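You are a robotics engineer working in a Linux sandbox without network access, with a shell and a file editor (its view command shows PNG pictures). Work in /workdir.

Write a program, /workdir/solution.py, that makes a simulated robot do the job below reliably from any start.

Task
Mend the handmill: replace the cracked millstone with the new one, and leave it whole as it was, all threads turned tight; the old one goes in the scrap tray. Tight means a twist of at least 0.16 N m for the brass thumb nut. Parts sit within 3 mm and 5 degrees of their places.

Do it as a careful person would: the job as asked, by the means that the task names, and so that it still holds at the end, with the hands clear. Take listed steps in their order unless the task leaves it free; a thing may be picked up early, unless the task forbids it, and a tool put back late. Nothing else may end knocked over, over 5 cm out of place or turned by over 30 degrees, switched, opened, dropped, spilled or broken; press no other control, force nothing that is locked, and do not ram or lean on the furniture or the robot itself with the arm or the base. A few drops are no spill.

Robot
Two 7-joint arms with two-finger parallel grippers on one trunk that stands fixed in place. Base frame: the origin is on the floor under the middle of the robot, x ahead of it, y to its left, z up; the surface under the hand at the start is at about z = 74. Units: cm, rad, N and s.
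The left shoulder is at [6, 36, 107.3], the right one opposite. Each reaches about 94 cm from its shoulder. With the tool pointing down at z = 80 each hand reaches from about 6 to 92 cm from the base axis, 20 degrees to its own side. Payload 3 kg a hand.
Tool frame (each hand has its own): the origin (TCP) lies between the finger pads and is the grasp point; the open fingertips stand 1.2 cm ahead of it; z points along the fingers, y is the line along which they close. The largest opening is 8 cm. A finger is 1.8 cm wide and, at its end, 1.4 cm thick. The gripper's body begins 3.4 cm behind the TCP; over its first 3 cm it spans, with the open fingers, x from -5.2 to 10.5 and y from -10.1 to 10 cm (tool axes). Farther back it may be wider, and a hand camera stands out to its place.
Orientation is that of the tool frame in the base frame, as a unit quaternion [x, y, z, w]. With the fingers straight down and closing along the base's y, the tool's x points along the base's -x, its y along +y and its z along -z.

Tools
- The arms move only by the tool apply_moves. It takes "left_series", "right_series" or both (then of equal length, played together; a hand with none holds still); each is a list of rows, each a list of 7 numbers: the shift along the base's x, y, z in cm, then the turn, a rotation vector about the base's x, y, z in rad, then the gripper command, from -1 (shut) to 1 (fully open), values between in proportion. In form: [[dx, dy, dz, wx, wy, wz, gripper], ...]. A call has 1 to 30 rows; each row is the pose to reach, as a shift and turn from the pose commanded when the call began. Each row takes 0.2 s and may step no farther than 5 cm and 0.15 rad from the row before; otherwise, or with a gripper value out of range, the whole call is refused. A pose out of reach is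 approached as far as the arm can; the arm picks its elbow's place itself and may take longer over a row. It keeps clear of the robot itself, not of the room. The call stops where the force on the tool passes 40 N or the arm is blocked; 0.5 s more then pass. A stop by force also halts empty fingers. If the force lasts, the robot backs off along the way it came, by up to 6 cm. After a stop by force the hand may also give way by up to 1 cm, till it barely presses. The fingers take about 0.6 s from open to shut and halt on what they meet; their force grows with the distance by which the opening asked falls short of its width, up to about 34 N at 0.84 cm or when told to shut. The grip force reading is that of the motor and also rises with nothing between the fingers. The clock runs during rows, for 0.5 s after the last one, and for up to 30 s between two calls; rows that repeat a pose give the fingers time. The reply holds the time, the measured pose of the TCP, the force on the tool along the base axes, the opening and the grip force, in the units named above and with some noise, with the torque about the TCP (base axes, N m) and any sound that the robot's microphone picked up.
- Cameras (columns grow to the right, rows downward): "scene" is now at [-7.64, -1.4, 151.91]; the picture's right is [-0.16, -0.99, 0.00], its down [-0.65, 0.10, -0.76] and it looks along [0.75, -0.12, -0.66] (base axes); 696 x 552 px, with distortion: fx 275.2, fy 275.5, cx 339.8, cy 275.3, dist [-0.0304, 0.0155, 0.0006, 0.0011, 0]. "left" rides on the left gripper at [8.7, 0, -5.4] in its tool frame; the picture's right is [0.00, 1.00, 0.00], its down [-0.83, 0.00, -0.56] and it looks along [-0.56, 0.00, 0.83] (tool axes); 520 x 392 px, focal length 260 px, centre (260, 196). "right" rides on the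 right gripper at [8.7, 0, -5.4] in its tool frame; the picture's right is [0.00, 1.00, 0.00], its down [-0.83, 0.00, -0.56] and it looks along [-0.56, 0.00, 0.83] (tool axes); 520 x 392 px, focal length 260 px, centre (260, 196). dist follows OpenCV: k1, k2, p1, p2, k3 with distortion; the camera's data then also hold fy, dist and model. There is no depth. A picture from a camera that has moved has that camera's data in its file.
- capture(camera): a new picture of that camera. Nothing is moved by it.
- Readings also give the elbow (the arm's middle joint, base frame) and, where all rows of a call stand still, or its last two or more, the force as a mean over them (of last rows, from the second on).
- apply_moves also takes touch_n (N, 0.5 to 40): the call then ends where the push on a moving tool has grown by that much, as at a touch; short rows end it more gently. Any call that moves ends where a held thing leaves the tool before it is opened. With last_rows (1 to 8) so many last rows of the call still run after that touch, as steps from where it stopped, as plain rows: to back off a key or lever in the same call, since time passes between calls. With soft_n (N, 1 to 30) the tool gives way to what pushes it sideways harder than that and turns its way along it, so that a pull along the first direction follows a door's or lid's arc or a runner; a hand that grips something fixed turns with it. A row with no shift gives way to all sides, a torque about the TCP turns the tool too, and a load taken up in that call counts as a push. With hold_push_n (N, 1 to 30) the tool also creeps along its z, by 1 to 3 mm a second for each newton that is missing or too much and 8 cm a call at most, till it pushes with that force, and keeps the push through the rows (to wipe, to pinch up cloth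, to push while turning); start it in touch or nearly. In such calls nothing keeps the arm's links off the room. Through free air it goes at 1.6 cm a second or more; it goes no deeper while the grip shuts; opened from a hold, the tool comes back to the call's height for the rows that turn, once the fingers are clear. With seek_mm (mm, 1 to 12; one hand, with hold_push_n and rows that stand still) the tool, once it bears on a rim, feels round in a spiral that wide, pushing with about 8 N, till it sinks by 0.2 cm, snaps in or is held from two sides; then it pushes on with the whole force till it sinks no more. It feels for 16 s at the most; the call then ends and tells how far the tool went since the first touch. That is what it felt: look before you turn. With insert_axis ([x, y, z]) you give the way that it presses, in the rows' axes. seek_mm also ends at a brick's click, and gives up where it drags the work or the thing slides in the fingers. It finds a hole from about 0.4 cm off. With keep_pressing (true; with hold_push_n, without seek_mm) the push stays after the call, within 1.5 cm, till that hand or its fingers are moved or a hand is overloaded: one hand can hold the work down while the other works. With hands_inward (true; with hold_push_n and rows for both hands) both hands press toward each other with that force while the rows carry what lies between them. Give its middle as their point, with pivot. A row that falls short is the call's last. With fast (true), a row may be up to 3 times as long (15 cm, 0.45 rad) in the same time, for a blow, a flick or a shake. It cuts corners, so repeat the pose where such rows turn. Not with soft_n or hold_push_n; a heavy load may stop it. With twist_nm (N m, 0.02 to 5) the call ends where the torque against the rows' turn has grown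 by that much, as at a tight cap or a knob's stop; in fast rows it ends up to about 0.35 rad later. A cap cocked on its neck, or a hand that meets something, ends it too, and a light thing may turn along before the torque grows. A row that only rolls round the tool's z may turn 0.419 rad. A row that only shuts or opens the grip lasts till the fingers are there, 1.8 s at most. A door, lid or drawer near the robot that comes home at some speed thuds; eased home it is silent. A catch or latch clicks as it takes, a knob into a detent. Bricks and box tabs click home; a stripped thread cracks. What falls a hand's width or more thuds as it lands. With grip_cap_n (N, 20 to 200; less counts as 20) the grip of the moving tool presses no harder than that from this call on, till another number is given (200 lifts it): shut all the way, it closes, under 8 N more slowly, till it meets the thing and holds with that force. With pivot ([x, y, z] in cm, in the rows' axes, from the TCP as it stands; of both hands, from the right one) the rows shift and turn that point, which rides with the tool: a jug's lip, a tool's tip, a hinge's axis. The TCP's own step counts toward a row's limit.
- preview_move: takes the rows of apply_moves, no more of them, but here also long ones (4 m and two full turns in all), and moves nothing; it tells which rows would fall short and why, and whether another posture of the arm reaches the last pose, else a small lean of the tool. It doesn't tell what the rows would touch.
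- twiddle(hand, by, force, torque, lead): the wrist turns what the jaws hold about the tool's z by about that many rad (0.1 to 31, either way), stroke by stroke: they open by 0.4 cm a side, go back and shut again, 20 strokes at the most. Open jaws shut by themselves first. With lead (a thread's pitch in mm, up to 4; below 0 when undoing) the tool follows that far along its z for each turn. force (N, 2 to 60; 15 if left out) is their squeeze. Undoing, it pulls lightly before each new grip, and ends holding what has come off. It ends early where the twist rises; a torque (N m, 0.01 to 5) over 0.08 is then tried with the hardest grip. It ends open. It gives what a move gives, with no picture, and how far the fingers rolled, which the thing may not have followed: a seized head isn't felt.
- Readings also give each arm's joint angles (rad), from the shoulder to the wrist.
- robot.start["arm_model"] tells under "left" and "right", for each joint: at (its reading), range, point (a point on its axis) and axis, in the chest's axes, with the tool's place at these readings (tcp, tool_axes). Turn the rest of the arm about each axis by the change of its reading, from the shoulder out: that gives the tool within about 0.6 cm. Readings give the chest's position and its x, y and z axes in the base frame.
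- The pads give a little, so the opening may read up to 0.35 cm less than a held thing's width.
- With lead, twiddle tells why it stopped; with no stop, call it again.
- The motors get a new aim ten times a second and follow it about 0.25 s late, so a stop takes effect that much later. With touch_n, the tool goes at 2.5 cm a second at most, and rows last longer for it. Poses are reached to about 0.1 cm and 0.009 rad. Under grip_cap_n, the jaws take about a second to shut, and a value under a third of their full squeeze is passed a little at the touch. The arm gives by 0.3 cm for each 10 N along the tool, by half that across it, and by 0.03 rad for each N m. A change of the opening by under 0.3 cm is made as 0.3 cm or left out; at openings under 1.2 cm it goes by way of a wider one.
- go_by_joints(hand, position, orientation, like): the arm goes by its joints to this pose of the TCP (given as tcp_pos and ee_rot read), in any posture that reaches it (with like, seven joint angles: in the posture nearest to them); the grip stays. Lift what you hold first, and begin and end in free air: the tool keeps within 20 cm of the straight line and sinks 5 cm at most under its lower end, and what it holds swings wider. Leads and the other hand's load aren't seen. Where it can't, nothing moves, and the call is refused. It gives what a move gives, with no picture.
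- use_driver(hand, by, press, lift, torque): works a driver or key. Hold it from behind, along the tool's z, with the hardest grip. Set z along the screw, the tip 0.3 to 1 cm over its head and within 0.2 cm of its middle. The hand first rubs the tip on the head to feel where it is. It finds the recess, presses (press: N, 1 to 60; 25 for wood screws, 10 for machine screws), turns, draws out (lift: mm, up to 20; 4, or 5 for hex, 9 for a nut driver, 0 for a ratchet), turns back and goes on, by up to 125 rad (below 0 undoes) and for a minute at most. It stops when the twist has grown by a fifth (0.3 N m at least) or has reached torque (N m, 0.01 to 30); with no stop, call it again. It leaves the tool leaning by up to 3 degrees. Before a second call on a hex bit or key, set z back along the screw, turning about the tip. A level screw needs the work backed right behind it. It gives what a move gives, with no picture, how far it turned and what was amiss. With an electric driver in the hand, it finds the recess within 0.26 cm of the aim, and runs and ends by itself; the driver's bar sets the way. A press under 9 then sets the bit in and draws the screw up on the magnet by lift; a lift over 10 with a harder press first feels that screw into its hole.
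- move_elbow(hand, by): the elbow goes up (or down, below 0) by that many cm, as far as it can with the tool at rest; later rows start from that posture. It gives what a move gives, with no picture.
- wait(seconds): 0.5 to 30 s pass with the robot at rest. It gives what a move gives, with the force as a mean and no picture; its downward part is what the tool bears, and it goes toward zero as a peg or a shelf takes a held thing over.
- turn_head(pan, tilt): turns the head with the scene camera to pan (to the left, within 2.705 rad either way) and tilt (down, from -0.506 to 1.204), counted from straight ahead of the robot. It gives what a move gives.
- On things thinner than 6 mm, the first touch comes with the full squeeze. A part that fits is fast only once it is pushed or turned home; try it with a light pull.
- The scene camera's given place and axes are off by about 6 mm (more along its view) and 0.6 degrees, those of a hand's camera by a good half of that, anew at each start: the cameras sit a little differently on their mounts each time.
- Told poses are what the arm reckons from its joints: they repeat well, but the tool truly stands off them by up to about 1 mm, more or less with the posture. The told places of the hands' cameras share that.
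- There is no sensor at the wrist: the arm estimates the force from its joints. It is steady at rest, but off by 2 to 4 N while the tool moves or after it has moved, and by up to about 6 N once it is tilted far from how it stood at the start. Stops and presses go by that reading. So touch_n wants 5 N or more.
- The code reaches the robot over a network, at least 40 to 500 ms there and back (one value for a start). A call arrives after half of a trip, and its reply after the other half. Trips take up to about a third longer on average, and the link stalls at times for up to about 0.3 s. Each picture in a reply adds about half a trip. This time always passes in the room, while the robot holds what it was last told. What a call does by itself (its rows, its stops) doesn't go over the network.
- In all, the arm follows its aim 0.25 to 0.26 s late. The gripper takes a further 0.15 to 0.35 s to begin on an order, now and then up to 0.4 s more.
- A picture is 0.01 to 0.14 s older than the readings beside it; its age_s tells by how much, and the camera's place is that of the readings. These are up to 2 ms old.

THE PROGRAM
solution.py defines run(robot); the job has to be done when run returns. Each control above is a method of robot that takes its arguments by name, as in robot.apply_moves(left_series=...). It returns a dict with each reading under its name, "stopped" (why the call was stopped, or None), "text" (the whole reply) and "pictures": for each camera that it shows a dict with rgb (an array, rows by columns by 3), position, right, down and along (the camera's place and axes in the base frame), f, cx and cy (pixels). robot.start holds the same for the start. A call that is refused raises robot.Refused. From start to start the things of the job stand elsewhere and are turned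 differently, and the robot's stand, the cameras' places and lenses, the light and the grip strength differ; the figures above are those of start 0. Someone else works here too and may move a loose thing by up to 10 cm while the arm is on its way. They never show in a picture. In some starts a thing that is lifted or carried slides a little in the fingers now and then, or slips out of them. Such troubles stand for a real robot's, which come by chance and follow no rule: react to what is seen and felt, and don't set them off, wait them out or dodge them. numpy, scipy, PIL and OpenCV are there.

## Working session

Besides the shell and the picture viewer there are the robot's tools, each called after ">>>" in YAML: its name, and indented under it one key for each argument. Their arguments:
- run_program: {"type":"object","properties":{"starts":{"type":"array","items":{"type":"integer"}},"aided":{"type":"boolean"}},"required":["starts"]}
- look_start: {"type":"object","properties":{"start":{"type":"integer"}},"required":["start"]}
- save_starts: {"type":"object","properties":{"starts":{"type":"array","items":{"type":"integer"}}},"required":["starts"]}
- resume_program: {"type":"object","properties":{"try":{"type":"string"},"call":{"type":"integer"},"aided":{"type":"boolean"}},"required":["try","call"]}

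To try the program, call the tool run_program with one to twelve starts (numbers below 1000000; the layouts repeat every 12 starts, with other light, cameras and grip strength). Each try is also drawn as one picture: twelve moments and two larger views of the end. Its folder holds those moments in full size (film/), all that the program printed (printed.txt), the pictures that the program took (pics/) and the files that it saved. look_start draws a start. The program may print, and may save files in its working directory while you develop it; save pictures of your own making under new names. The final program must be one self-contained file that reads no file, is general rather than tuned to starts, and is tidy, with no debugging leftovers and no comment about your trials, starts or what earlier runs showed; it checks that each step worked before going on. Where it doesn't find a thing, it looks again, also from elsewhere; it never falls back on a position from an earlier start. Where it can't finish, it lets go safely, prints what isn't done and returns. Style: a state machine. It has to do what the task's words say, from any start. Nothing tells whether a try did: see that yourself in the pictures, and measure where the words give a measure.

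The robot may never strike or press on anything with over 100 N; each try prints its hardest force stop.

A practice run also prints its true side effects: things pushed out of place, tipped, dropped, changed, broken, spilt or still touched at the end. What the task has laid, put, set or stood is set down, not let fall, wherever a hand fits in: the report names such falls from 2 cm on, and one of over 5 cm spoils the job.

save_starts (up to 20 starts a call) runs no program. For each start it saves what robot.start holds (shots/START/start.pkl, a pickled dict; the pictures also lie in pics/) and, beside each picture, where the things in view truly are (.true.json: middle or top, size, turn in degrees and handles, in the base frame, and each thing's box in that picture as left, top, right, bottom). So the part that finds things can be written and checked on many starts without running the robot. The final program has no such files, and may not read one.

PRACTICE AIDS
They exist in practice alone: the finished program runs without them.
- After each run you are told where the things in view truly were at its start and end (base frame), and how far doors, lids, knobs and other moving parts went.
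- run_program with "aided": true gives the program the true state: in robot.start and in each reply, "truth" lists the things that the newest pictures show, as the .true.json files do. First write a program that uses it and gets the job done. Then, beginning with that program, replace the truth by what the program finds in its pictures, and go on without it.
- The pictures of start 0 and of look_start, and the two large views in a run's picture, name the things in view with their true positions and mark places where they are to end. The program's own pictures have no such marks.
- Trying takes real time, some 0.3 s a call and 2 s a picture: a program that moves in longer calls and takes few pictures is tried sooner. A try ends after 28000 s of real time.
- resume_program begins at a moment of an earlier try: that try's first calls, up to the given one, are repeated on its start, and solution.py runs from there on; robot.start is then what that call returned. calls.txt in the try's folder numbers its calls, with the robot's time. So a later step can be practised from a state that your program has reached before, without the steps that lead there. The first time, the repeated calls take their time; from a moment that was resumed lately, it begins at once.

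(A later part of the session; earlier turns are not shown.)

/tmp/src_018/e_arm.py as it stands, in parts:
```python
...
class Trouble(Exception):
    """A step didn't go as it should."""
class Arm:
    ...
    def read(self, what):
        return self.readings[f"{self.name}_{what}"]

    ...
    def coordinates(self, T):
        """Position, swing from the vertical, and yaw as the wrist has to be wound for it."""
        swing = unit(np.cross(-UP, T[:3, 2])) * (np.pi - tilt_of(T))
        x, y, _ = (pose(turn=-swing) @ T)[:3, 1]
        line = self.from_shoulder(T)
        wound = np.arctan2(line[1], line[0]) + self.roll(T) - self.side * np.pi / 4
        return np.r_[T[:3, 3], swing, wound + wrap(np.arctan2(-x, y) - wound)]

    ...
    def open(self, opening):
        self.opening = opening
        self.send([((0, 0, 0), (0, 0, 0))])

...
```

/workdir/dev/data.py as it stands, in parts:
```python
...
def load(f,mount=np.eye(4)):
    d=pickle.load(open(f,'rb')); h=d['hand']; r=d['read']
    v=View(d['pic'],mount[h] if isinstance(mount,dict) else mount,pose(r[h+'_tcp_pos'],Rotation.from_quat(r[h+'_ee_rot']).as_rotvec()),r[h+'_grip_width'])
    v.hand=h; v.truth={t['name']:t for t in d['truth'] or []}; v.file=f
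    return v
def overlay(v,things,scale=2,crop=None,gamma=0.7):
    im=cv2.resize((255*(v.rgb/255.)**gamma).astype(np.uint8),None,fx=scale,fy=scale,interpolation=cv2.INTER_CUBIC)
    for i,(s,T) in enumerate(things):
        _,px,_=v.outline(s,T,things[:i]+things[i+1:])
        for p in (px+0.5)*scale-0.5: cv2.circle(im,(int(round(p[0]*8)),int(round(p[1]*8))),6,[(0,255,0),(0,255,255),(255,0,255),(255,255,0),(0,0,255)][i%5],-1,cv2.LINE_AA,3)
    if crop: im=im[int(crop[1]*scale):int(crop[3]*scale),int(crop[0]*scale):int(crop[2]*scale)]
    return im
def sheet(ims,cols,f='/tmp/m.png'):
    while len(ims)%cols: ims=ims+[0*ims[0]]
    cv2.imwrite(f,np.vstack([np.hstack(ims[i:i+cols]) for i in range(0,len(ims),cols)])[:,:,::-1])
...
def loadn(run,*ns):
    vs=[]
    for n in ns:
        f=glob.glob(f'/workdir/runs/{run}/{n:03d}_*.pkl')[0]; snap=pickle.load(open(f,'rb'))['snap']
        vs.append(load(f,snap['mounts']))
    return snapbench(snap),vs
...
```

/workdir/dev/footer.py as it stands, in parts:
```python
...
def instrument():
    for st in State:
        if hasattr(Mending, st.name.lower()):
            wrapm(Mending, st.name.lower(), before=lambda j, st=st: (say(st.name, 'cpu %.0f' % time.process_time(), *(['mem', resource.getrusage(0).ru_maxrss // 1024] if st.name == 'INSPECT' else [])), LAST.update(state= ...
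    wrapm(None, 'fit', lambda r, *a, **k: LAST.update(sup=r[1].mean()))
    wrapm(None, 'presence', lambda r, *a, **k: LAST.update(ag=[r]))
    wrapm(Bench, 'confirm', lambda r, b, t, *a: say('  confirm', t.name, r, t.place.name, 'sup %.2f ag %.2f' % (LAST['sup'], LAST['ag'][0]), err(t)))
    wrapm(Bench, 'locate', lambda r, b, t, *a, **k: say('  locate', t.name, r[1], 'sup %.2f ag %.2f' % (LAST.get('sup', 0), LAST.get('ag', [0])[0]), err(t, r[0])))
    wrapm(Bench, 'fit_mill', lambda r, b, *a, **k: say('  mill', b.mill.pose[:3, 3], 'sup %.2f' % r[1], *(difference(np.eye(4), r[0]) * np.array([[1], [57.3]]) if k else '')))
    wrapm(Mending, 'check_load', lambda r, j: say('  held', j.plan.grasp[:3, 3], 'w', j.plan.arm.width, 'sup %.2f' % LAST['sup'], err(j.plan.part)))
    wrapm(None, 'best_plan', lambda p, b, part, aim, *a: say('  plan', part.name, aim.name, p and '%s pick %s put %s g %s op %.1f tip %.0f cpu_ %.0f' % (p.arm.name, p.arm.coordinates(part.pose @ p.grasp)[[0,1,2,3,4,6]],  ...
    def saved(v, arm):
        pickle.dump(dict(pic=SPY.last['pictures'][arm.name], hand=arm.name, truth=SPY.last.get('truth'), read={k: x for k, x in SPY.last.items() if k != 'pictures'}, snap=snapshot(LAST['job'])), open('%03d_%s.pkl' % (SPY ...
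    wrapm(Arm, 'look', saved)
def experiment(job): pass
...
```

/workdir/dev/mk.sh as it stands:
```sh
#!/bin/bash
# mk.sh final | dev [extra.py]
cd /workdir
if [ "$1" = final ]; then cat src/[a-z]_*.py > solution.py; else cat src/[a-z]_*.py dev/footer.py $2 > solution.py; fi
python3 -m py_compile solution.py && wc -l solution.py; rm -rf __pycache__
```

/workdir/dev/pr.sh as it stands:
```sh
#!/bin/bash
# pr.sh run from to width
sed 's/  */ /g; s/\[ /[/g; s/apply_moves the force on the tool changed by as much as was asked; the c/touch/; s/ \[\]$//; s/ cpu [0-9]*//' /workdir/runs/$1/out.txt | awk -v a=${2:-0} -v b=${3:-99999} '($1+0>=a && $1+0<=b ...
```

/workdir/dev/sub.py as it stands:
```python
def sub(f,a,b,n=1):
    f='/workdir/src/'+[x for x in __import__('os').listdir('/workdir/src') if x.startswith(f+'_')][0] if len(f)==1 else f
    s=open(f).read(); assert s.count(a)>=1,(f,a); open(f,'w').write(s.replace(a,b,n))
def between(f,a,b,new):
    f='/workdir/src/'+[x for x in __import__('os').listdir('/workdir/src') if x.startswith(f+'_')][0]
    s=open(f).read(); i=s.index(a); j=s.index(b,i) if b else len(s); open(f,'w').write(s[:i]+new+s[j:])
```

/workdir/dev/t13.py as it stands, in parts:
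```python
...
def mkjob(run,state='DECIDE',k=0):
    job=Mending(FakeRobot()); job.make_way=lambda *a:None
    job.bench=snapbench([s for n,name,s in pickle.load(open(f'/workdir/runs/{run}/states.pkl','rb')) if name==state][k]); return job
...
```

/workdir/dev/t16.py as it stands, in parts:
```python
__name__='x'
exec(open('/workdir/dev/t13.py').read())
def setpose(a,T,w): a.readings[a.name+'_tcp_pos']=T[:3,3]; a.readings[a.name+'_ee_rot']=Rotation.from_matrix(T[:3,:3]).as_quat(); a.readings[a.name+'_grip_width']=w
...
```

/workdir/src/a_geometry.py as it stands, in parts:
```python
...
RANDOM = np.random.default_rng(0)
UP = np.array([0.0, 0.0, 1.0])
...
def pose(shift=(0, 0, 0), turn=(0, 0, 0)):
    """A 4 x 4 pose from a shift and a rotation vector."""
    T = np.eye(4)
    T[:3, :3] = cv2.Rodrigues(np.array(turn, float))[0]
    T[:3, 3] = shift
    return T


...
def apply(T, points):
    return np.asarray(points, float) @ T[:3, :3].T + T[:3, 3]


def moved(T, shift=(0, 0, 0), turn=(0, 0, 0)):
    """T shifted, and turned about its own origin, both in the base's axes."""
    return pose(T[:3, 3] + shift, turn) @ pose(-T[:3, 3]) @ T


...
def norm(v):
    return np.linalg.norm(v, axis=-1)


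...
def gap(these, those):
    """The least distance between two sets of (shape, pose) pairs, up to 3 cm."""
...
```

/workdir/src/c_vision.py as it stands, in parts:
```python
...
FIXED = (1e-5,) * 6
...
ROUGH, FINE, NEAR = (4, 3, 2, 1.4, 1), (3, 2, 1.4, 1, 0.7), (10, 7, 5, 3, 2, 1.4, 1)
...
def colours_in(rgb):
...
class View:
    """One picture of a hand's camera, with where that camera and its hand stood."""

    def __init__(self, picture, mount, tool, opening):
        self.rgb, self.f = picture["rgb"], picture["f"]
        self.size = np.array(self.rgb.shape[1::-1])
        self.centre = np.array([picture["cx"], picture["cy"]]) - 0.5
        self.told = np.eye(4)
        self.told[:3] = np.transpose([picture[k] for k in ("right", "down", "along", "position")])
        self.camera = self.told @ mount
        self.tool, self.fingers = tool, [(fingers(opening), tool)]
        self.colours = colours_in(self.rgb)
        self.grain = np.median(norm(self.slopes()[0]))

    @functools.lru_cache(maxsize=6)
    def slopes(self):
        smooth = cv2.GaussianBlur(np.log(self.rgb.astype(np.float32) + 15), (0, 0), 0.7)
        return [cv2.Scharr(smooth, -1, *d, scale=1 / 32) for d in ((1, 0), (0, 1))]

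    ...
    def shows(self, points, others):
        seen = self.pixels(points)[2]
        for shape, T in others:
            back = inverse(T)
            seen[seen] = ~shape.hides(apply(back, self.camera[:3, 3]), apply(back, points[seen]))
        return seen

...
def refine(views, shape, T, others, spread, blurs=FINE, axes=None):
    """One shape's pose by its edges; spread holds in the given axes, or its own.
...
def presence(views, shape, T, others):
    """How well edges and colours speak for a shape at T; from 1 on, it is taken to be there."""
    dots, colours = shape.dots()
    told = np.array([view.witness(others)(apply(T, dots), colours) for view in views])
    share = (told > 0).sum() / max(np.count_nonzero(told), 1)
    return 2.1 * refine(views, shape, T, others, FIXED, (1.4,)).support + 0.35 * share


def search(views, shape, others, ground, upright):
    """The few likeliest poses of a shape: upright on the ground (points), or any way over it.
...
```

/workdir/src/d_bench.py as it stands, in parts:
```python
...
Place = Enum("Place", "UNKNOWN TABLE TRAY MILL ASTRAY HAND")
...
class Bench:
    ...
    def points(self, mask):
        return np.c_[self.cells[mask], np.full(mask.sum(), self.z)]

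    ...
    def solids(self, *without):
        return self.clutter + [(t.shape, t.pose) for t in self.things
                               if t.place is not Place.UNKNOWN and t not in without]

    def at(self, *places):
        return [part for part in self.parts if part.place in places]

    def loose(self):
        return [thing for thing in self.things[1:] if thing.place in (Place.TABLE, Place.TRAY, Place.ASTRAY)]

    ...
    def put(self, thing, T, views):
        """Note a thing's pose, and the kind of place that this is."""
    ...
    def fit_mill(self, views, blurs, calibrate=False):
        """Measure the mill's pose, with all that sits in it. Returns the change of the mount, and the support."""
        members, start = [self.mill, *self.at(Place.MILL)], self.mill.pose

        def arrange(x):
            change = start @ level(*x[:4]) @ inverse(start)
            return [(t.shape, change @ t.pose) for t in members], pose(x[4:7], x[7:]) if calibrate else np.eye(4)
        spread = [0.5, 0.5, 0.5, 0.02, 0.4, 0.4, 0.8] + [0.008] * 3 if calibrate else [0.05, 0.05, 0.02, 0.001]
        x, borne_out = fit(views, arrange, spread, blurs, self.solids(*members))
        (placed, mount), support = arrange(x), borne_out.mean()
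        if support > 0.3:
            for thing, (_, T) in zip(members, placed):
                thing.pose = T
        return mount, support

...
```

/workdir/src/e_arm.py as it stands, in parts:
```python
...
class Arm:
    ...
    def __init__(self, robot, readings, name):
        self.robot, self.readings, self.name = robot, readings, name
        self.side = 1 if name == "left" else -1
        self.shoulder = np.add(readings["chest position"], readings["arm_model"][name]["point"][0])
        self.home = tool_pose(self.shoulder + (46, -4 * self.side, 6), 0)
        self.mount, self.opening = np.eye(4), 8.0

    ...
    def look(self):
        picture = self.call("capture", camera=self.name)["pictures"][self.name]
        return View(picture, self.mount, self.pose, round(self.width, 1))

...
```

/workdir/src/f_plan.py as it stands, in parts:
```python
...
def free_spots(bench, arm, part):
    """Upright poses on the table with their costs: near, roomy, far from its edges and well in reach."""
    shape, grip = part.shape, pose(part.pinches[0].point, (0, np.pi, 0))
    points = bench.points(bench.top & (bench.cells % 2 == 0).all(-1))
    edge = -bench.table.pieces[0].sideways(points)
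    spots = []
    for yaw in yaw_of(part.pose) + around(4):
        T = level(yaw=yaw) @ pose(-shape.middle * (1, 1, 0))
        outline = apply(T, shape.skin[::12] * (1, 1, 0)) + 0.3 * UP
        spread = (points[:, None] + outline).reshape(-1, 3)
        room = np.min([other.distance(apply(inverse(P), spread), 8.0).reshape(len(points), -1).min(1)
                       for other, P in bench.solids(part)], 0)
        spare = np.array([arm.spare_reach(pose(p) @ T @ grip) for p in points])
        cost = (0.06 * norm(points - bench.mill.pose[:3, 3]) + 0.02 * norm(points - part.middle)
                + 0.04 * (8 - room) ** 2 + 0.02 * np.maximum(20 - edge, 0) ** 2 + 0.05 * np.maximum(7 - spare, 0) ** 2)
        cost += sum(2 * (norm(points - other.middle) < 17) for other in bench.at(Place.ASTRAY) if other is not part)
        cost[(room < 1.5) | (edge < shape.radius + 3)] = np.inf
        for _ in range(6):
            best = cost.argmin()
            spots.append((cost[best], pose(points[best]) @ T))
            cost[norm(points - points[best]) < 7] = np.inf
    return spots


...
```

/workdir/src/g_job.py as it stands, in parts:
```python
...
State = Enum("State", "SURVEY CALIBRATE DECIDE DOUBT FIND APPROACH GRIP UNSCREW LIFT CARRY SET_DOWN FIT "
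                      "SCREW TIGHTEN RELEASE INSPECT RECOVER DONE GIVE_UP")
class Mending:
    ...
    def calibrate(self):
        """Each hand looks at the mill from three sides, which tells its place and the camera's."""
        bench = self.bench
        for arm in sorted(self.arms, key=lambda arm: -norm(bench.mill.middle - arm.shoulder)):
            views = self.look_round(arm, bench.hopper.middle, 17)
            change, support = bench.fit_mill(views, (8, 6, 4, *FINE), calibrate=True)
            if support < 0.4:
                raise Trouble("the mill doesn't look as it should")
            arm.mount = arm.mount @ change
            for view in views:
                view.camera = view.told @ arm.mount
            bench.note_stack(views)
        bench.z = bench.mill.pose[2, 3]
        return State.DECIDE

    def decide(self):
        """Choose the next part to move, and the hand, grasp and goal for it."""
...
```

```bash
cd /workdir && dev/pr.sh 025_start317 0 999 130 | grep -E "plan " | cut -c1-125 | head -40
```

```text
23 54 plan thumb nut TABLE right pick [72.94 -10.06 90.08 0. -0. 1.18] put [76. -26. 75.23 0. -0. 1.18] g [0. 0. 1.35] op 5.5
84 180 plan hopper TABLE right pick [72.92 -10.06 87.61 0. 0. 1.17] put [74. -60. 78.78 0. -0. 1.17] g [0. 0. 4.9] op 2.7 tip
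105 226 plan crank TABLE right pick [72.9 -18.07 87.3 -0. -0. -0. ] put [67.99 4.95 80.08 -0. -0. -0. ] g [8. 0. 6.2] op 4.4 
120 254 plan crank TABLE right pick [67.98 5.04 83.76 -0.01 0. -0.01] put [67.94 4.98 80.17 -0. 0. -0.01] g [7.97 -0. 6.29] o
124 259 plan crank TABLE right pick [67.93 4.94 83.59 0. 0. -0.01] put [67.95 4.99 80.14 -0. 0. -0.01] g [7.96 0.01 6.26] op 
128 264 plan crank TABLE right pick [67.97 4.97 83.63 0. 0.01 -0.01] put [67.93 4.99 80.15 -0. 0. -0.01] g [7.96 -0.02 6.27] 
132 268 plan crank TABLE right pick [67.89 5. 83.64 -0.01 0. -0.01] put [67.94 5.02 80.16 -0. 0. -0.01] g [7.93 -0.02 6.27] o
136 273 plan crank TABLE right pick [67.94 4.96 83.68 -0.01 0. -0.01] put [67.95 5.01 80.15 -0. 0. -0.01] g [7.94 -0.01 6.27]
140 278 plan crank TABLE right pick [67.96 5.03 83.72 0. 0.01 -0.01] put [67.97 5.02 80.23 -0. 0. -0.01] g [7.93 0.01 6.34] o
144 283 plan crank TABLE right pick [68.02 5.01 83.81 -0. 0. -0.01] put [67.97 5.01 80.2 -0. 0. -0.01] g [7.94 0.01 6.32] op 
148 288 plan crank TABLE right pick [67.93 4.99 83.69 0. -0.01 -0.01] put [67.98 5. 80.16 -0. 0. -0.01] g [7.95 0.02 6.28] op
152 293 plan crank TABLE right pick [67.99 5.02 83.63 0. 0.01 -0.01] put [67.99 5. 80.15 -0. 0. -0.01] g [7.95 0.03 6.27] op 
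156 298 plan crank TABLE right pick [67.98 4.95 83.64 0. 0.01 -0.01] put [67.98 5.01 80.17 -0. 0.01 -0.01] g [7.94 0.02 6.29]
160 303 plan crank TABLE right pick [67.98 5.03 83.68 0. 0.01 -0.01] put [67.95 5.01 80.16 -0. 0. -0.01] g [7.94 -0.01 6.28] 
164 308 plan crank TABLE right pick [67.92 4.97 83.61 0. 0.01 -0.01] put [67.96 4.99 80.1 -0. 0.01 -0.01] g [7.96 0.01 6.22] 
168 313 plan crank TABLE right pick [67.95 5.01 83.66 0. 0.01 -0.01] put [67.99 4.99 80.15 -0. 0.01 -0.01] g [7.96 0.03 6.27]
172 318 plan crank TABLE right pick [68.03 4.97 83.69 0. 0. -0.01] put [67.96 5.02 80.16 0. 0. -0.01] g [7.93 0.01 6.27] op 2
176 323 plan crank TABLE right pick [67.97 5. 83.63 0. 0. -0.01] put [67.93 4.99 80.14 -0. 0. -0.01] g [7.96 -0.03 6.26] op 2
180 328 plan crank TABLE right pick [67.92 4.97 83.71 -0. 0. -0.01] put [67.96 5. 80.17 -0. 0. -0.01] g [7.95 0.01 6.29] op 2
184 333 plan crank TABLE right pick [67.94 4.99 83.67 -0. 0. -0.01] put [67.96 5.01 80.17 -0. 0.01 -0.01] g [7.94 0.01 6.29] 
188 338 plan crank TABLE right pick [68.01 5.01 83.67 -0. 0.01 -0.01] put [67.97 5.02 80.14 -0. 0.01 -0.01] g [7.93 0.01 6.26
192 343 plan crank TABLE right pick [67.97 4.97 83.63 0.01 0. -0.01] put [67.96 5. 80.12 0. 0.01 -0.01] g [7.95 -0.01 6.23] o
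196 348 plan crank TABLE right pick [67.95 4.97 83.62 -0.01 0. -0.01] put [67.95 4.99 80.18 -0. 0. -0.01] g [7.96 -0.01 6.3 ]
200 353 plan crank TABLE right pick [67.99 4.97 83.71 0. 0. -0.01] put [67.98 5. 80.14 0. 0. -0.01] g [7.95 0.02 6.26] op 2.9
204 358 plan crank TABLE right pick [67.92 5.04 83.67 0. 0.01 -0.01] put [67.96 5. 80.17 0. 0. -0.01] g [7.95 0.01 6.28] op 2
208 363 plan crank TABLE right pick [68.01 4.99 83.73 0. -0. -0.01] put [67.99 5.02 80.16 0. 0.01 -0.01] g [7.93 0.03 6.27] o
212 368 plan crank TABLE right pick [67.99 5.06 83.71 0.01 0. -0.01] put [67.93 5.01 80.16 0. 0.01 -0.01] g [7.94 -0.01 6.28]
216 372 plan crank TABLE right pick [67.95 4.93 83.62 0.01 0.01 -0.01] put [67.94 4.97 80.13 0. 0. -0.01] g [7.98 0. 6.25] op
220 378 plan crank TABLE right pick [67.89 5. 83.57 -0. 0.01 -0.01] put [67.92 5.01 80.13 0. 0.01 -0.01] g [7.94 -0.02 6.24] 
224 382 plan crank TABLE right pick [67.84 5.03 83.7 0. 0. -0.01] put [67.95 5.02 80.18 0. 0.01 -0.01] g [7.93 0.01 6.29] op 
228 387 plan crank TABLE right pick [67.96 5. 83.71 0. 0. -0.01] put [67.94 5.04 80.19 0. 0.01 -0.01] g [7.91 -0.01 6.3 ] op 
232 392 plan crank TABLE right pick [67.96 4.99 83.62 0.01 0. -0.01] put [67.97 5. 80.1 -0. 0.01 -0.01] g [7.95 0.03 6.22] op
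236 398 plan crank TABLE right pick [67.98 5.04 83.51 -0. 0. -0.01] put [67.94 5.05 80.12 0. 0.01 -0.01] g [7.9 -0.01 6.24] o
240 402 plan crank TABLE right pick [67.91 5.05 83.65 -0. 0. -0.01] put [67.94 5.04 80.16 0. 0. -0.01] g [7.91 -0. 6.27] op 2
244 407 plan crank TABLE right pick [67.9 5.02 83.69 0.01 0.01 -0.01] put [67.91 5.02 80.15 -0. 0. -0.01] g [7.93 -0.04 6.27]
248 412 plan crank TABLE right pick [67.88 5.07 83.62 0. 0.01 -0.01] put [67.95 5.02 80.14 0. 0. -0.01] g [7.93 0. 6.26] op 2
252 417 plan crank TABLE right pick [67.99 4.98 83.74 -0. -0. -0.01] put [67.97 5. 80.23 0. 0. -0.01] g [7.95 0.03 6.34] op 2
256 422 plan crank TABLE right pick [67.92 5. 83.79 0. 0.01 -0.01] put [67.96 4.97 80.13 -0. 0.01 -0.01] g [7.98 0.01 6.24] o
260 427 plan crank TABLE right pick [67.97 5. 83.7 0. 0.01 -0.01] put [67.98 5. 80.17 0. 0.01 -0.01] g [7.95 0.03 6.28] op 2.
264 432 plan crank TABLE right pick [67.94 5.04 83.69 0. 0.01 -0.01] put [67.98 5.02 80.15 0. 0.01 -0.01] g [7.93 0.03 6.26] 
```

```bash
cd /workdir && python3 - <<'E'
exec(open('dev/sub.py').read())
sub('f','''            cost[norm(points - points[best]) < 7] = np.inf
    return spots
''','''            cost[norm(points - points[best]) < 7] = np.inf
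    return [(cost, P) for cost, P in spots if gap([(shape, P)], bench.solids(part)) > 1.5]
''')
sub('f','cost[(room < 1.5) |','cost[(room < 2) |')
E
cat > /tmp/t.py <<'E'
__name__='x'
exec(open('/workdir/dev/t13.py').read())
for run in sys.argv[1:]:
    job=mkjob(run); b=job.bench; out=[]
    for _ in range(10):
        st=job.decide(); p=job.plan
        if st is not State.APPROACH: break
        c=p.arm.coordinates(p.goal@p.grasp)
        out.append('%s>%s %s(%.0f,%.0f) g%.1f'%(p.part.name[:5],p.aim.name[:2],p.arm.name[0],c[0],c[1],gap([(p.part.shape,p.goal)],b.solids(p.part))) if p.aim is Place.TABLE else p.arm.name[0]); b.put(p.part,p.goal,[]); job.tight=True
    print(run,st.name,' '.join(out),flush=True)
E
(python3 /tmp/t.py 025_start31{7,0,1,2,3,4} > /tmp/a0.txt & python3 /tmp/t.py 025_start31{5,6,8,9} 024_start30{8,9} > /tmp/a1.txt; wait); cat /tmp/a0.txt /tmp/a1.txt; for r in runs/02[45]_start*; do echo -n "$(grep -c 'plan ' $r/out.txt) "; done
```

```text
025_start317 INSPECT thumb>TA r(76,-26) g3.0 hoppe>TA r(74,-60) g3.0 crank>TA r(66,5) g2.2 r l r r r
025_start310 INSPECT thumb>TA l(78,18) g3.0 hoppe>TA l(80,34) g3.0 crank>TA r(79,-42) g3.0 r l r l l
025_start311 INSPECT thumb>TA l(78,22) g3.0 hoppe>TA l(68,22) g2.5 crank>TA r(80,-21) g3.0 r l r l l
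025_start312 INSPECT thumb>TA l(72,22) g3.0 hoppe>TA r(78,-48) g3.0 crank>TA r(63,12) g2.5 r l r r l
025_start313 INSPECT thumb>TA l(72,26) g3.0 hoppe>TA l(74,54) g3.0 crank>TA l(79,26) g2.0 r l l l l
025_start314 INSPECT thumb>TA l(78,18) g3.0 hoppe>TA l(78,32) g3.0 crank>TA r(77,-44) g3.0 r l r l l
025_start315 INSPECT thumb>TA l(70,16) g3.0 hoppe>TA l(80,42) g3.0 crank>TA r(74,-49) g3.0 r l r l l
025_start316 INSPECT thumb>TA l(76,16) g3.0 hoppe>TA l(80,36) g3.0 crank>TA r(79,-46) g3.0 r l r l l
025_start318 INSPECT thumb>TA l(78,26) g3.0 hoppe>TA l(80,44) g3.0 crank>TA l(72,45) g1.6 r l l l l
025_start319 INSPECT thumb>TA l(78,40) g3.0 hoppe>TA l(78,54) g3.0 crank>TA r(79,-40) g3.0 r l r l l
024_start308 INSPECT thumb>TA l(78,16) g3.0 hoppe>TA l(80,34) g3.0 crank>TA r(82,-27) g3.0 l l r l l
024_start309 INSPECT thumb>TA l(76,18) g3.0 hoppe>TA l(80,42) g3.0 crank>TA r(75,-18) g1.6 r l r l l
8 8 9 9 8 8 9 8 8 8 8 8 9 8 8 8 9 173 8 8 
```

```bash
cd /workdir && cat > /tmp/t.py <<'E'
exec(open('/workdir/dev/data.py').read())
import re,collections
D=collections.defaultdict(list)
for f in sorted(glob.glob('/workdir/runs/02[45]_*/out.txt')):
    st=''
    for l in open(f):
        w=l.split()
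        if len(w)>2 and w[2].isupper(): st=w[2]
        m=re.search(r'(confirm|locate) (.*?) True.* ag ([\d.]+)',l)
        if m: D[st,m[2]].append(float(m[3]))
        m=re.search(r'(held|mill) .* sup ([\d.]+)',l)
        if m: D[st,m[1]].append(float(m[2]))
if sys.argv[1]=='0': print('; '.join('%s %s %.2f/%.2f'%(k[0][:5],k[1][:7],min(v),np.median(v)) for k,v in sorted(D.items())))
out=[]
for f in sorted(glob.glob('/workdir/runs/02[45]_*/*_approach.pkl'))[int(sys.argv[1])::2]:
    run,n=f.split('/')[-2],int(f.split('/')[-1][:3]); b,(v,)=loadn(run,n); part=pickle.load(open(f,'rb'))['snap']['plan'][1]
    for t in b.loose():
        if t.name==part: continue
        others=b.solids(t)+b.ground
        if v.shows(apply(t.pose,t.shape.skin)+0.2*UP,others+v.fingers).mean()>0.7: out.append((round(float(presence([v],t.shape,t.pose,others)),2),run[-3:],n,t.name))
print(len(out),sorted(out)[:5])
E
(python3 /tmp/t.py 0 > /tmp/a0.txt & python3 /tmp/t.py 1 > /tmp/a1.txt; wait); cat /tmp/a0.txt /tmp/a1.txt
```

```text
APPRO cracked 1.99/2.09; APPRO crank 1.26/1.76; APPRO hopper 1.54/1.80; APPRO mill 0.47/0.57; APPRO new sto 1.95/2.07; APPRO thumb n 1.46/1.92; CALIB mill 0.41/0.56; FIND crank 1.77/1.77; FIND new sto 1.94/1.96; FIND thumb n 2.01/2.05; FIT held 0.21/0.64; FIT mill 0.27/0.46; GRIP cracked 1.72/1.92; GRIP crank 1.35/1.71; GRIP hopper 1.27/1.51; GRIP mill 0.44/0.51; GRIP new sto 1.74/1.92; GRIP thumb n 1.55/1.84; INSPE cracked 1.70/1.95; INSPE crank 1.14/1.46; INSPE hopper 1.60/1.85; INSPE mill 0.44/0.52; INSPE scrap t 1.34/1.50; INSPE thumb n 1.60/1.87; LIFT held 0.45/0.64; RELEA cracked 1.59/1.84; RELEA crank 1.45/1.75; RELEA hopper 1.61/1.85; RELEA mill 0.39/0.50; RELEA new sto 1.57/1.74; RELEA thumb n 1.46/1.85; SET_D held 0.52/0.66; SET_D scrap t 1.41/1.56; SURVE mill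 0.43/0.86; SURVE new sto 1.40/2.00; SURVE scrap t 1.49/1.72
50 [(0.85, '315', 111, 'scrap tray'), (0.93, '315', 27, 'scrap tray'), (0.95, '316', 26, 'scrap tray'), (0.99, '314', 29, 'scrap tray'), (1.08, '318', 92, 'scrap tray')]
60 [(0.8, '318', 113, 'scrap tray'), (0.82, '312', 107, 'scrap tray'), (0.84, '311', 26, 'scrap tray'), (0.84, '312', 27, 'scrap tray'), (0.88, '319', 26, 'scrap tray')]
```

```bash
cd /workdir && cat > /tmp/t.py <<'E'
exec(open('/workdir/dev/data.py').read())
import re
out=[]
for f in sorted(glob.glob('/workdir/runs/02[45]_*/out.txt')+glob.glob('/workdir/runs/01[78]_*/out.txt')):
    st=''; run=f.split('/')[-2]
    for l in open(f):
        w=l.split()
        if len(w)>2 and w[2].isupper(): st=w[2]
        m=re.search(r'mill .* sup ([\d.]+)',l)
        if m and st=='CALIBRATE':
            b,(v,)=loadn(run,int(w[0])); g=v.rgb.astype(np.float32).mean(2)
            sharp=np.percentile(abs(cv2.GaussianBlur(g,(0,0),0.7)-cv2.GaussianBlur(g,(0,0),1.4)),99.5)/np.percentile(abs(cv2.GaussianBlur(g,(0,0),2)-cv2.GaussianBlur(g,(0,0),4)),99.5)
            out.append((float(m[1]),run[4:],int(w[0]),v.hand,round(float(v.grain),4),int(np.median(g)),round(float(sharp),2)))
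out.sort()
for o in out[:9]+out[-2:]: print(*o)
a=np.array([[o[0],*o[4:]] for o in out]); np.set_printoptions(precision=3); print(len(a),np.corrcoef(a.T)[0],a.min(0),np.median(a,0),a.max(0))
ims=[]
for run,n in (('025_start318',113),('025_start311',26)):
    b,(v,)=loadn(run,n); ims.append(overlay(v,[(b.tray.shape,b.tray.pose)],1.2))
for o in out[:2]:
    b,(v,)=loadn(glob.glob('/workdir/runs/*_'+o[1])[0].split('/')[-1],o[2]); ims.append(overlay(v,[],1.2))
sheet(ims,2)
E
python3 /tmp/t.py
```

```text
0.41 start319 10 right 0.0158 87 0.61
0.44 start21 10 left 0.0117 94 0.52
0.45 start13 10 right 0.0109 121 0.57
0.45 start214 19 left 0.0131 106 0.52
0.46 start14 10 right 0.0135 91 0.5
0.47 start313 10 right 0.0124 100 0.58
0.48 start13 19 left 0.0096 108 0.61
0.48 start204 10 left 0.0107 129 0.53
0.48 start303 10 left 0.011 86 0.5
0.62 start16 19 left 0.0112 84 0.87
0.62 start17 19 right 0.0093 127 0.78
82 [ 1.    -0.002  0.196  0.801] [ 0.41   0.009 65.     0.48 ] [ 0.56   0.012 98.5    0.74 ] [  0.62    0.017 136.      1.03 ]
```

View /tmp/m.png

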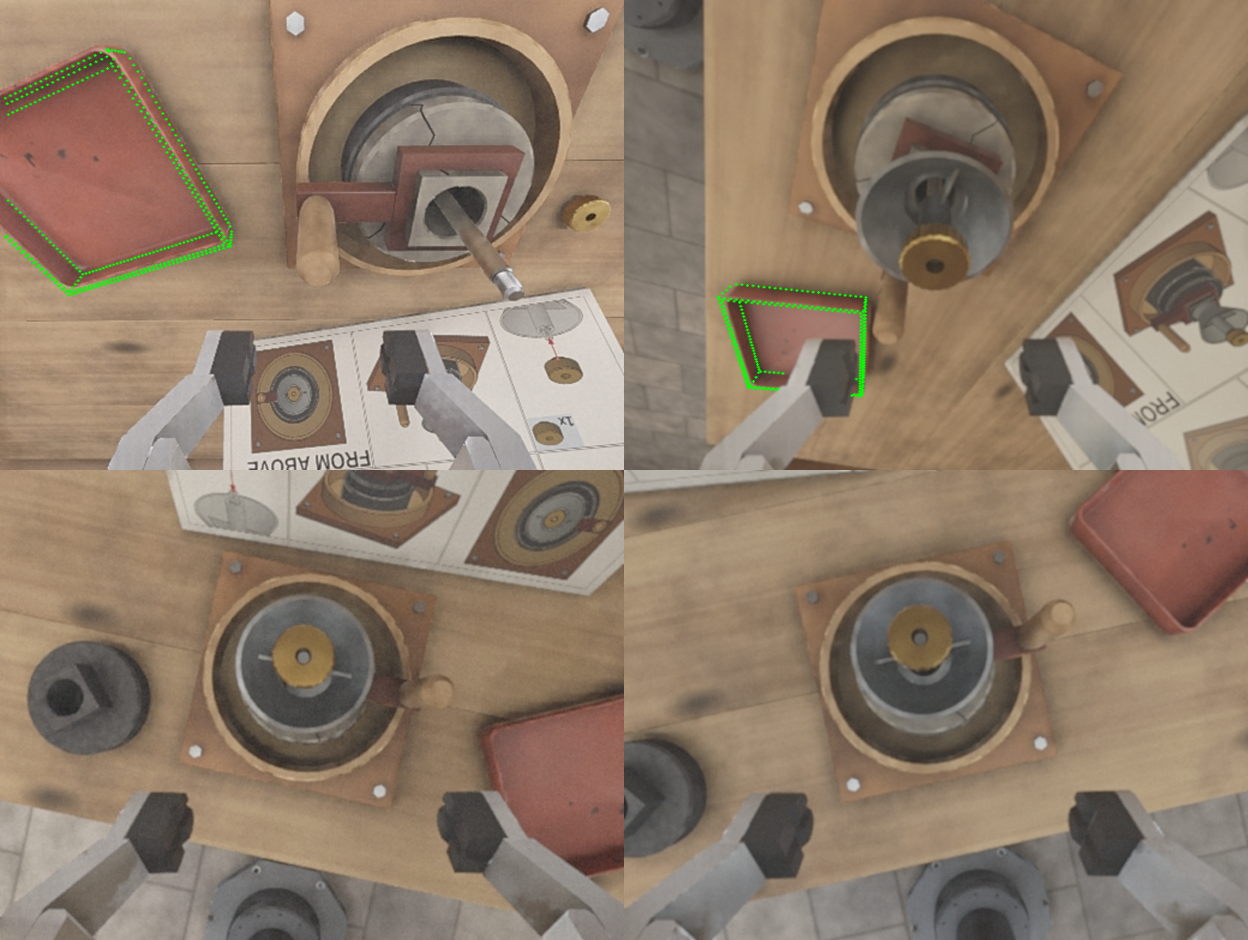

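```bash
cd /workdir && grep -h "confirm .* False" runs/01[3-9]*/out.txt runs/02*/out.txt | sed 's/  */ /g; s/\[ /[/g' | awk '{for(i=1;i<=NF;i++) if($i=="ag") a=$(i+1); if(a>0.55) print a, $4,$5, substr($0,index($0,"|"),50)}' | cut -c1-70 | sort -r | head -30; cat > /tmp/t.py <<'E'
exec(open('/workdir/dev/data.py').read())
def worse(v,blur,noise):
    im=cv2.GaussianBlur(v.rgb.astype(np.float32),(0,0),blur)+RANDOM.normal(0,noise,v.rgb.shape)
    v.rgb=np.uint8(im.clip(0,255)); View.slopes.cache_clear(); v.colours=colours_in(v.rgb); v.grain=np.median(norm(v.slopes()[0]))
for blur,noise in ((0.01,0),(0.7,3.5),(1.0,5)):
    b,vs=loadn('025_start319',6,8,10)
    for v in vs: worse(v,blur,noise)
    m,s=b.fit_mill(vs,(8,6,4,*FINE),True); print(blur,noise,'grain %.4f'%vs[0].grain,'sup %.2f'%s,m[:3,3],b.mill.pose[:3,3])
for run in ('025_start319','025_start316'):
  out=[]
  for d in ((3,0,0),(0,4,0),(2,-2,0)):
    b,vs=loadn(run,6,8,10)
    for t in [b.mill,*b.at(Place.MILL)]: t.pose=moved(t.pose,d)
    out.append(b.fit_mill(vs,FINE,True)[1])
  print('wrong',np.array(out))
E
python3 /tmp/t.py
```

```text
0.95 hopper False 486 1086 confirm hopper False UNKNOWN sup 0.29 ag 
0.94 crank False | err(0) [0.38 -0.17 0.96] yaw 0.7 tt 0
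0.90 thumb nut | err(0) [0.03 -0.04 -0.02] yaw 0.0 tt 90
0.90 crank False | err(0) [0.12 0.18 0.92] yaw -0.1 tt 0
0.01 0 grain 0.0160 sup 0.41 [-0.12  0.31  0.35] [78.04  5.01 73.99]
0.7 3.5 grain 0.0208 sup 0.35 [-0.12  0.31  0.35] [78.04  5.01 73.99]
1.0 5 grain 0.0251 sup 0.31 [-0.12  0.31  0.35] [78.04  5.01 73.99]
wrong [0.08 0.09 0.08]
wrong [0.09 0.08 0.09]
```

```bash
cd /workdir && python3 - <<'E'
exec(open('dev/sub.py').read())
sub('c','''    """One picture of a hand's camera, with where that camera and its hand stood."""

    def __init__(self, picture, mount, tool, opening):
        self.rgb, self.f = picture["rgb"], picture["f"]''','''    """One picture of a hand's camera, with where that camera and its hand stood.

    clarity is how well that camera shows edges: 1 for a good one, less for a soft or grainy one.
    """

    def __init__(self, picture, mount, tool, opening, clarity):
        self.rgb, self.f, self.clarity = picture["rgb"], picture["f"], clarity''')
sub('c','''    return 2.1 * refine(views, shape, T, others, FIXED, (1.4,)).support + 0.35 * share''','''    return 2.1 * refine(views, shape, T, others, FIXED, (1.4,)).support / views[-1].clarity + 0.35 * share''')
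sub('e','self.mount, self.opening = np.eye(4), 8.0','self.mount, self.clarity, self.opening = np.eye(4), 0.9, 8.0')
sub('e','round(self.width, 1))','round(self.width, 1), self.clarity)')
sub('d','if support > 0.3:','if support > 0.25:')
sub('g','''            if support < 0.4:
                raise Trouble("the mill doesn't look as it should")
            arm.mount = arm.mount @ change''','''            if support <= 0.25:
                raise Trouble("the mill doesn't look as it should")
            arm.mount, arm.clarity = arm.mount @ change, min(support / 0.52, 1)''')
E
sed -i "s/r\[h+'_grip_width'\])/r[h+'_grip_width'],1.0)/" dev/data.py
sed -i "s/    wrapm(Arm, 'look', saved)/    wrapm(Arm, 'look', saved)/" dev/footer.py
echo "SEED, MOST, P0, NEARMILL, P = 5, 2, 0.25, 0.4, {'thumb nut': 0.3}" > /tmp/cfg.py; cat dev/drops.py >> /tmp/cfg.py; dev/mk.sh dev /tmp/cfg.py
```

```text
1670 solution.py
```

>>> run_program:
  starts: [24,25,26,27,28,29,30,31,32,35]
  aided: true

```text
start 24: the program ran to its end; ended at 597 s after 294 calls; force stops 0; side effects: none; picture: runs/026_start24/film.png
truly, at the start (base frame, cm): new millstone middle [83.9, 13.8, 76.2], turned 167.0 degrees; wooden handmill crank middle [73.0, -8.0, 84.9], turned -90.0 degrees; tin handmill hopper middle [73.0, -5.0, 85.8], turned -90.0 degrees; brass thumb nut middle [73.0, -5.0, 89.7], turned -90.0 degrees; cracked millstone middle [73.0, -5.0, 81.2], turned -90.0 degrees; scrap top [73.4, -29.3, 74.4], turned -84.0 degrees
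truly, at the end (base frame, cm): new millstone middle [73.0, -5.1, 81.2], turned -180.0 degrees; wooden handmill crank middle [73.0, -8.0, 84.9], turned -90.0 degrees; tin handmill hopper middle [73.0, -5.1, 85.8], turned -91.0 degrees; brass thumb nut middle [73.0, -5.0, 89.7], turned -57.0 degrees; cracked millstone middle [73.6, -29.2, 76.6], turned -129.0 degrees; scrap top [73.4, -29.3, 74.4], turned -84.0 degrees; scrap tray middle [73.4, -29.3, 75.3], turned -84.0 degrees
The mill is whole and tight with the new stone in it; the cracked one is in the scrap tray.

start 25: the program ran to its end; ended at 624 s after 319 calls; force stops 0; side effects: none; picture: runs/026_start25/film.png
truly, at the start (base frame, cm): new millstone middle [75.7, 37.1, 76.2], turned 8.0 degrees; wooden handmill crank middle [73.0, 7.0, 84.9], turned -90.0 degrees; tin handmill hopper middle [73.0, 10.0, 85.8], turned -90.0 degrees; brass thumb nut middle [73.0, 10.0, 89.7], turned -90.0 degrees; cracked millstone middle [73.0, 10.0, 81.2], turned -90.0 degrees; scrap top [81.2, -20.4, 74.4], turned -95.0 degrees; scrap tray middle [81.2, -20.4, 75.3], turned -95.0 degrees
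truly, at the end (base frame, cm): new millstone middle [73.0, 9.9, 81.2], turned -90.0 degrees; wooden handmill crank middle [73.0, 7.0, 84.9], turned -91.0 degrees; tin handmill hopper middle [73.0, 9.9, 85.8], turned -89.0 degrees; brass thumb nut middle [73.0, 10.0, 89.7], turned -52.0 degrees; cracked millstone middle [81.1, -20.2, 76.6], turned -119.0 degrees; scrap top [81.2, -20.4, 74.4], turned -95.0 degrees
The mill is whole and tight with the new stone in it; the cracked one is in the scrap tray.

start 26: the program ran to its end; ended at 793 s after 399 calls; force stops 0; side effects: none; picture: runs/026_start26/film.png
truly, at the start (base frame, cm): new millstone middle [65.1, 21.5, 76.2], turned 154.0 degrees; wooden handmill crank middle [73.0, -3.0, 84.9], turned -90.0 degrees; tin handmill hopper middle [73.0, 0.0, 85.8], turned -90.0 degrees; brass thumb nut middle [73.0, 0.0, 89.7], turned -90.0 degrees; cracked millstone middle [73.0, 0.0, 81.2], turned -90.0 degrees; scrap top [76.7, -25.0, 74.4], turned -117.0 degrees
truly, at the end (base frame, cm): new millstone middle [73.0, -0.1, 81.2], turned 90.0 degrees; wooden handmill crank middle [73.0, -3.0, 84.9], turned -90.0 degrees; tin handmill hopper middle [73.1, 0.0, 85.8], turned -90.0 degrees; brass thumb nut middle [73.0, 0.0, 89.7], turned -57.0 degrees; cracked millstone middle [76.8, -25.0, 76.6], turned -117.0 degrees; scrap top [76.7, -25.0, 74.4], turned -117.0 degrees
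The mill is whole and tight with the new stone in it; the cracked one is in the scrap tray.

start 27: the program ran to its end; ended at 812 s after 346 calls; force stops 0; side effects: none; picture: runs/026_start27/film.png
truly, at the start (base frame, cm): new millstone middle [73.0, 25.9, 76.2], turned -154.0 degrees; wooden handmill crank middle [73.0, -3.0, 84.9], turned -90.0 degrees; tin handmill hopper middle [73.0, 0.0, 85.8], turned -90.0 degrees; brass thumb nut middle [73.0, 0.0, 89.7], turned -90.0 degrees; cracked millstone middle [73.0, 0.0, 81.2], turned -90.0 degrees; scrap top [78.0, -21.7, 74.4], turned -87.0 degrees
truly, at the end (base frame, cm): new millstone middle [72.9, 0.0, 81.2], turned -180.0 degrees; wooden handmill crank middle [72.9, -2.9, 84.9], turned -90.0 degrees; tin handmill hopper middle [73.0, 0.0, 85.8], turned -90.0 degrees; brass thumb nut middle [73.0, 0.0, 89.7], turned -55.0 degrees; cracked millstone middle [78.1, -21.5, 76.6], turned -87.0 degrees; scrap top [77.9, -21.8, 74.4], turned -86.0 degrees
The mill is whole and tight with the new stone in it; the cracked one is in the scrap tray.

start 28: the program ran to its end; ended at 990 s after 498 calls; force stops 0; side effects: none; picture: runs/026_start28/film.png
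truly, at the start (base frame, cm): new millstone middle [67.0, 22.8, 76.2], turned -60.0 degrees; wooden handmill crank middle [73.0, -3.0, 84.9], turned -90.0 degrees; tin handmill hopper middle [73.0, 0.0, 85.8], turned -90.0 degrees; brass thumb nut middle [73.0, 0.0, 89.7], turned -90.0 degrees; cracked millstone middle [73.0, 0.0, 81.2], turned -90.0 degrees; scrap top [70.7, -30.1, 74.4], turned -89.0 degrees
truly, at the end (base frame, cm): new millstone middle [67.0, 22.8, 76.2], turned -60.0 degrees; wooden handmill crank middle [74.0, -48.0, 77.7], turned 0.0 degrees; tin handmill hopper middle [80.0, 33.9, 77.0], turned -89.0 degrees; brass thumb nut middle [79.8, 20.8, 74.8], turned -86.0 degrees; cracked millstone middle [73.9, 47.9, 76.2], turned -1.0 degrees; scrap top [70.7, -30.1, 74.4], turned -89.0 degrees; scrap tray middle [70.7, -30.1, 75.3], turned -89.0 degrees
Not finished, because moving the cracked stone again and again doesn't help: the new stone isn't in the mill; the crank isn't in the mill; the hopper isn't in the mill; the thumb nut isn't in the mill; the cracked stone isn't in the tray; the nut hasn't been tightened.

start 29: the program ran to its end; ended at 1179 s after 596 calls; force stops 0; side effects: none; picture: runs/026_start29/film.png
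truly, at the start (base frame, cm): new millstone middle [78.3, 10.0, 76.2], turned 59.0 degrees; wooden handmill crank middle [73.0, -13.0, 84.9], turned -90.0 degrees; tin handmill hopper middle [73.0, -10.0, 85.8], turned -90.0 degrees; brass thumb nut middle [73.0, -10.0, 89.7], turned -90.0 degrees; cracked millstone middle [73.0, -10.0, 81.2], turned -90.0 degrees; scrap top [73.8, -40.4, 74.4], turned -94.0 degrees
truly, at the end (base frame, cm): new millstone middle [73.0, -10.1, 81.2], turned -90.0 degrees; wooden handmill crank middle [73.1, -12.9, 84.9], turned -90.0 degrees; tin handmill hopper middle [73.0, -10.0, 85.8], turned -90.0 degrees; brass thumb nut middle [73.0, -10.0, 89.7], turned -133.0 degrees; cracked millstone middle [73.8, -40.4, 76.6], turned -116.0 degrees; scrap top [73.8, -40.4, 74.4], turned -94.0 degrees
The mill is whole and tight with the new stone in it; the cracked one is in the scrap tray.

start 30: the program ran to its end; ended at 617 s after 313 calls; force stops 0; side effects: none; picture: runs/026_start30/film.png
truly, at the start (base frame, cm): new millstone middle [67.4, 32.2, 76.2], turned 50.0 degrees; wooden handmill crank middle [73.0, 7.0, 84.9], turned -90.0 degrees; tin handmill hopper middle [73.0, 10.0, 85.8], turned -90.0 degrees; brass thumb nut middle [73.0, 10.0, 89.7], turned -90.0 degrees; cracked millstone middle [73.0, 10.0, 81.2], turned -90.0 degrees; scrap top [75.0, -16.7, 74.4], turned -71.0 degrees; scrap tray middle [75.0, -16.7, 75.3], turned -71.0 degrees
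truly, at the end (base frame, cm): new millstone middle [73.0, 10.0, 81.2], turned -90.0 degrees; wooden handmill crank middle [73.0, 7.1, 84.9], turned -90.0 degrees; tin handmill hopper middle [73.1, 10.0, 85.8], turned -89.0 degrees; brass thumb nut middle [73.0, 10.0, 89.7], turned -48.0 degrees; cracked millstone middle [74.7, -16.7, 76.6], turned -116.0 degrees; scrap top [75.0, -16.7, 74.4], turned -71.0 degrees
The mill is whole and tight with the new stone in it; the cracked one is in the scrap tray.

start 31: the program ran to its end; ended at 840 s after 405 calls; force stops 0; side effects: none; picture: runs/026_start31/film.png
truly, at the start (base frame, cm): new millstone middle [71.6, 25.9, 76.2], turned -49.0 degrees; wooden handmill crank middle [78.0, 2.0, 84.9], turned -90.0 degrees; tin handmill hopper middle [78.0, 5.0, 85.8], turned -90.0 degrees; brass thumb nut middle [78.0, 5.0, 89.7], turned -90.0 degrees; cracked millstone middle [78.0, 5.0, 81.2], turned -90.0 degrees; scrap top [73.5, -24.5, 74.4], turned -64.0 degrees
truly, at the end (base frame, cm): new millstone middle [78.0, 5.0, 81.2], turned -90.0 degrees; wooden handmill crank middle [78.1, 2.0, 84.9], turned -89.0 degrees; tin handmill hopper middle [78.0, 5.0, 85.8], turned -89.0 degrees; brass thumb nut middle [78.0, 5.0, 89.7], turned -119.0 degrees; cracked millstone middle [74.0, -24.5, 76.6], turned -109.0 degrees; scrap top [73.5, -24.5, 74.4], turned -64.0 degrees; scrap tray middle [73.5, -24.5, 75.3], turned -64.0 degrees
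The mill is whole and tight with the new stone in it; the cracked one is in the scrap tray.

start 32: the program ran to its end; ended at 742 s after 354 calls; force stops 0; side effects: none; picture: runs/026_start32/film.png
truly, at the start (base frame, cm): new millstone middle [67.9, 21.0, 76.2], turned 11.0 degrees; wooden handmill crank middle [73.0, -3.0, 84.9], turned -90.0 degrees; tin handmill hopper middle [73.0, 0.0, 85.8], turned -90.0 degrees; brass thumb nut middle [73.0, 0.0, 89.7], turned -90.0 degrees; cracked millstone middle [73.0, 0.0, 81.2], turned -90.0 degrees; scrap top [67.1, -24.6, 74.4], turned -82.0 degrees; scrap tray middle [67.1, -24.6, 75.3], turned -82.0 degrees
truly, at the end (base frame, cm): new millstone middle [73.0, 0.0, 81.2], turned 0.0 degrees; wooden handmill crank middle [73.0, -2.9, 84.9], turned -90.0 degrees; tin handmill hopper middle [73.0, 0.0, 85.8], turned -89.0 degrees; brass thumb nut middle [73.0, 0.0, 89.7], turned -40.0 degrees; cracked millstone middle [67.1, -24.8, 76.6], turned -105.0 degrees; scrap top [67.0, -24.8, 74.4], turned -82.0 degrees; scrap tray middle [67.0, -24.8, 75.3], turned -82.0 degrees
The mill is whole and tight with the new stone in it; the cracked one is in the scrap tray.

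start 35: the program ran to its end; ended at 761 s after 383 calls; force stops 1, the hardest at 40 N; side effects: none; picture: runs/026_start35/film.png
truly, at the start (base frame, cm): new millstone middle [74.2, 33.2, 76.2], turned 133.0 degrees; wooden handmill crank middle [73.0, 2.0, 84.9], turned -90.0 degrees; tin handmill hopper middle [73.0, 5.0, 85.8], turned -90.0 degrees; brass thumb nut middle [73.0, 5.0, 89.7], turned -90.0 degrees; cracked millstone middle [73.0, 5.0, 81.2], turned -90.0 degrees; scrap top [67.0, -25.4, 74.4], turned -76.0 degrees; scrap tray middle [67.0, -25.4, 75.3], turned -76.0 degrees
truly, at the end (base frame, cm): new millstone middle [73.0, 5.0, 81.2], turned 90.0 degrees; wooden handmill crank middle [72.9, 2.1, 84.9], turned -90.0 degrees; tin handmill hopper middle [73.0, 5.0, 85.8], turned -89.0 degrees; brass thumb nut middle [73.0, 5.0, 89.7], turned -4.0 degrees; cracked millstone middle [66.8, -25.2, 76.6], turned -167.0 degrees; scrap top [67.0, -25.4, 74.4], turned -76.0 degrees; scrap tray middle [67.0, -25.4, 75.3], turned -76.0 degrees
The mill is whole and tight with the new stone in it; the cracked one is in the scrap tray.
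```

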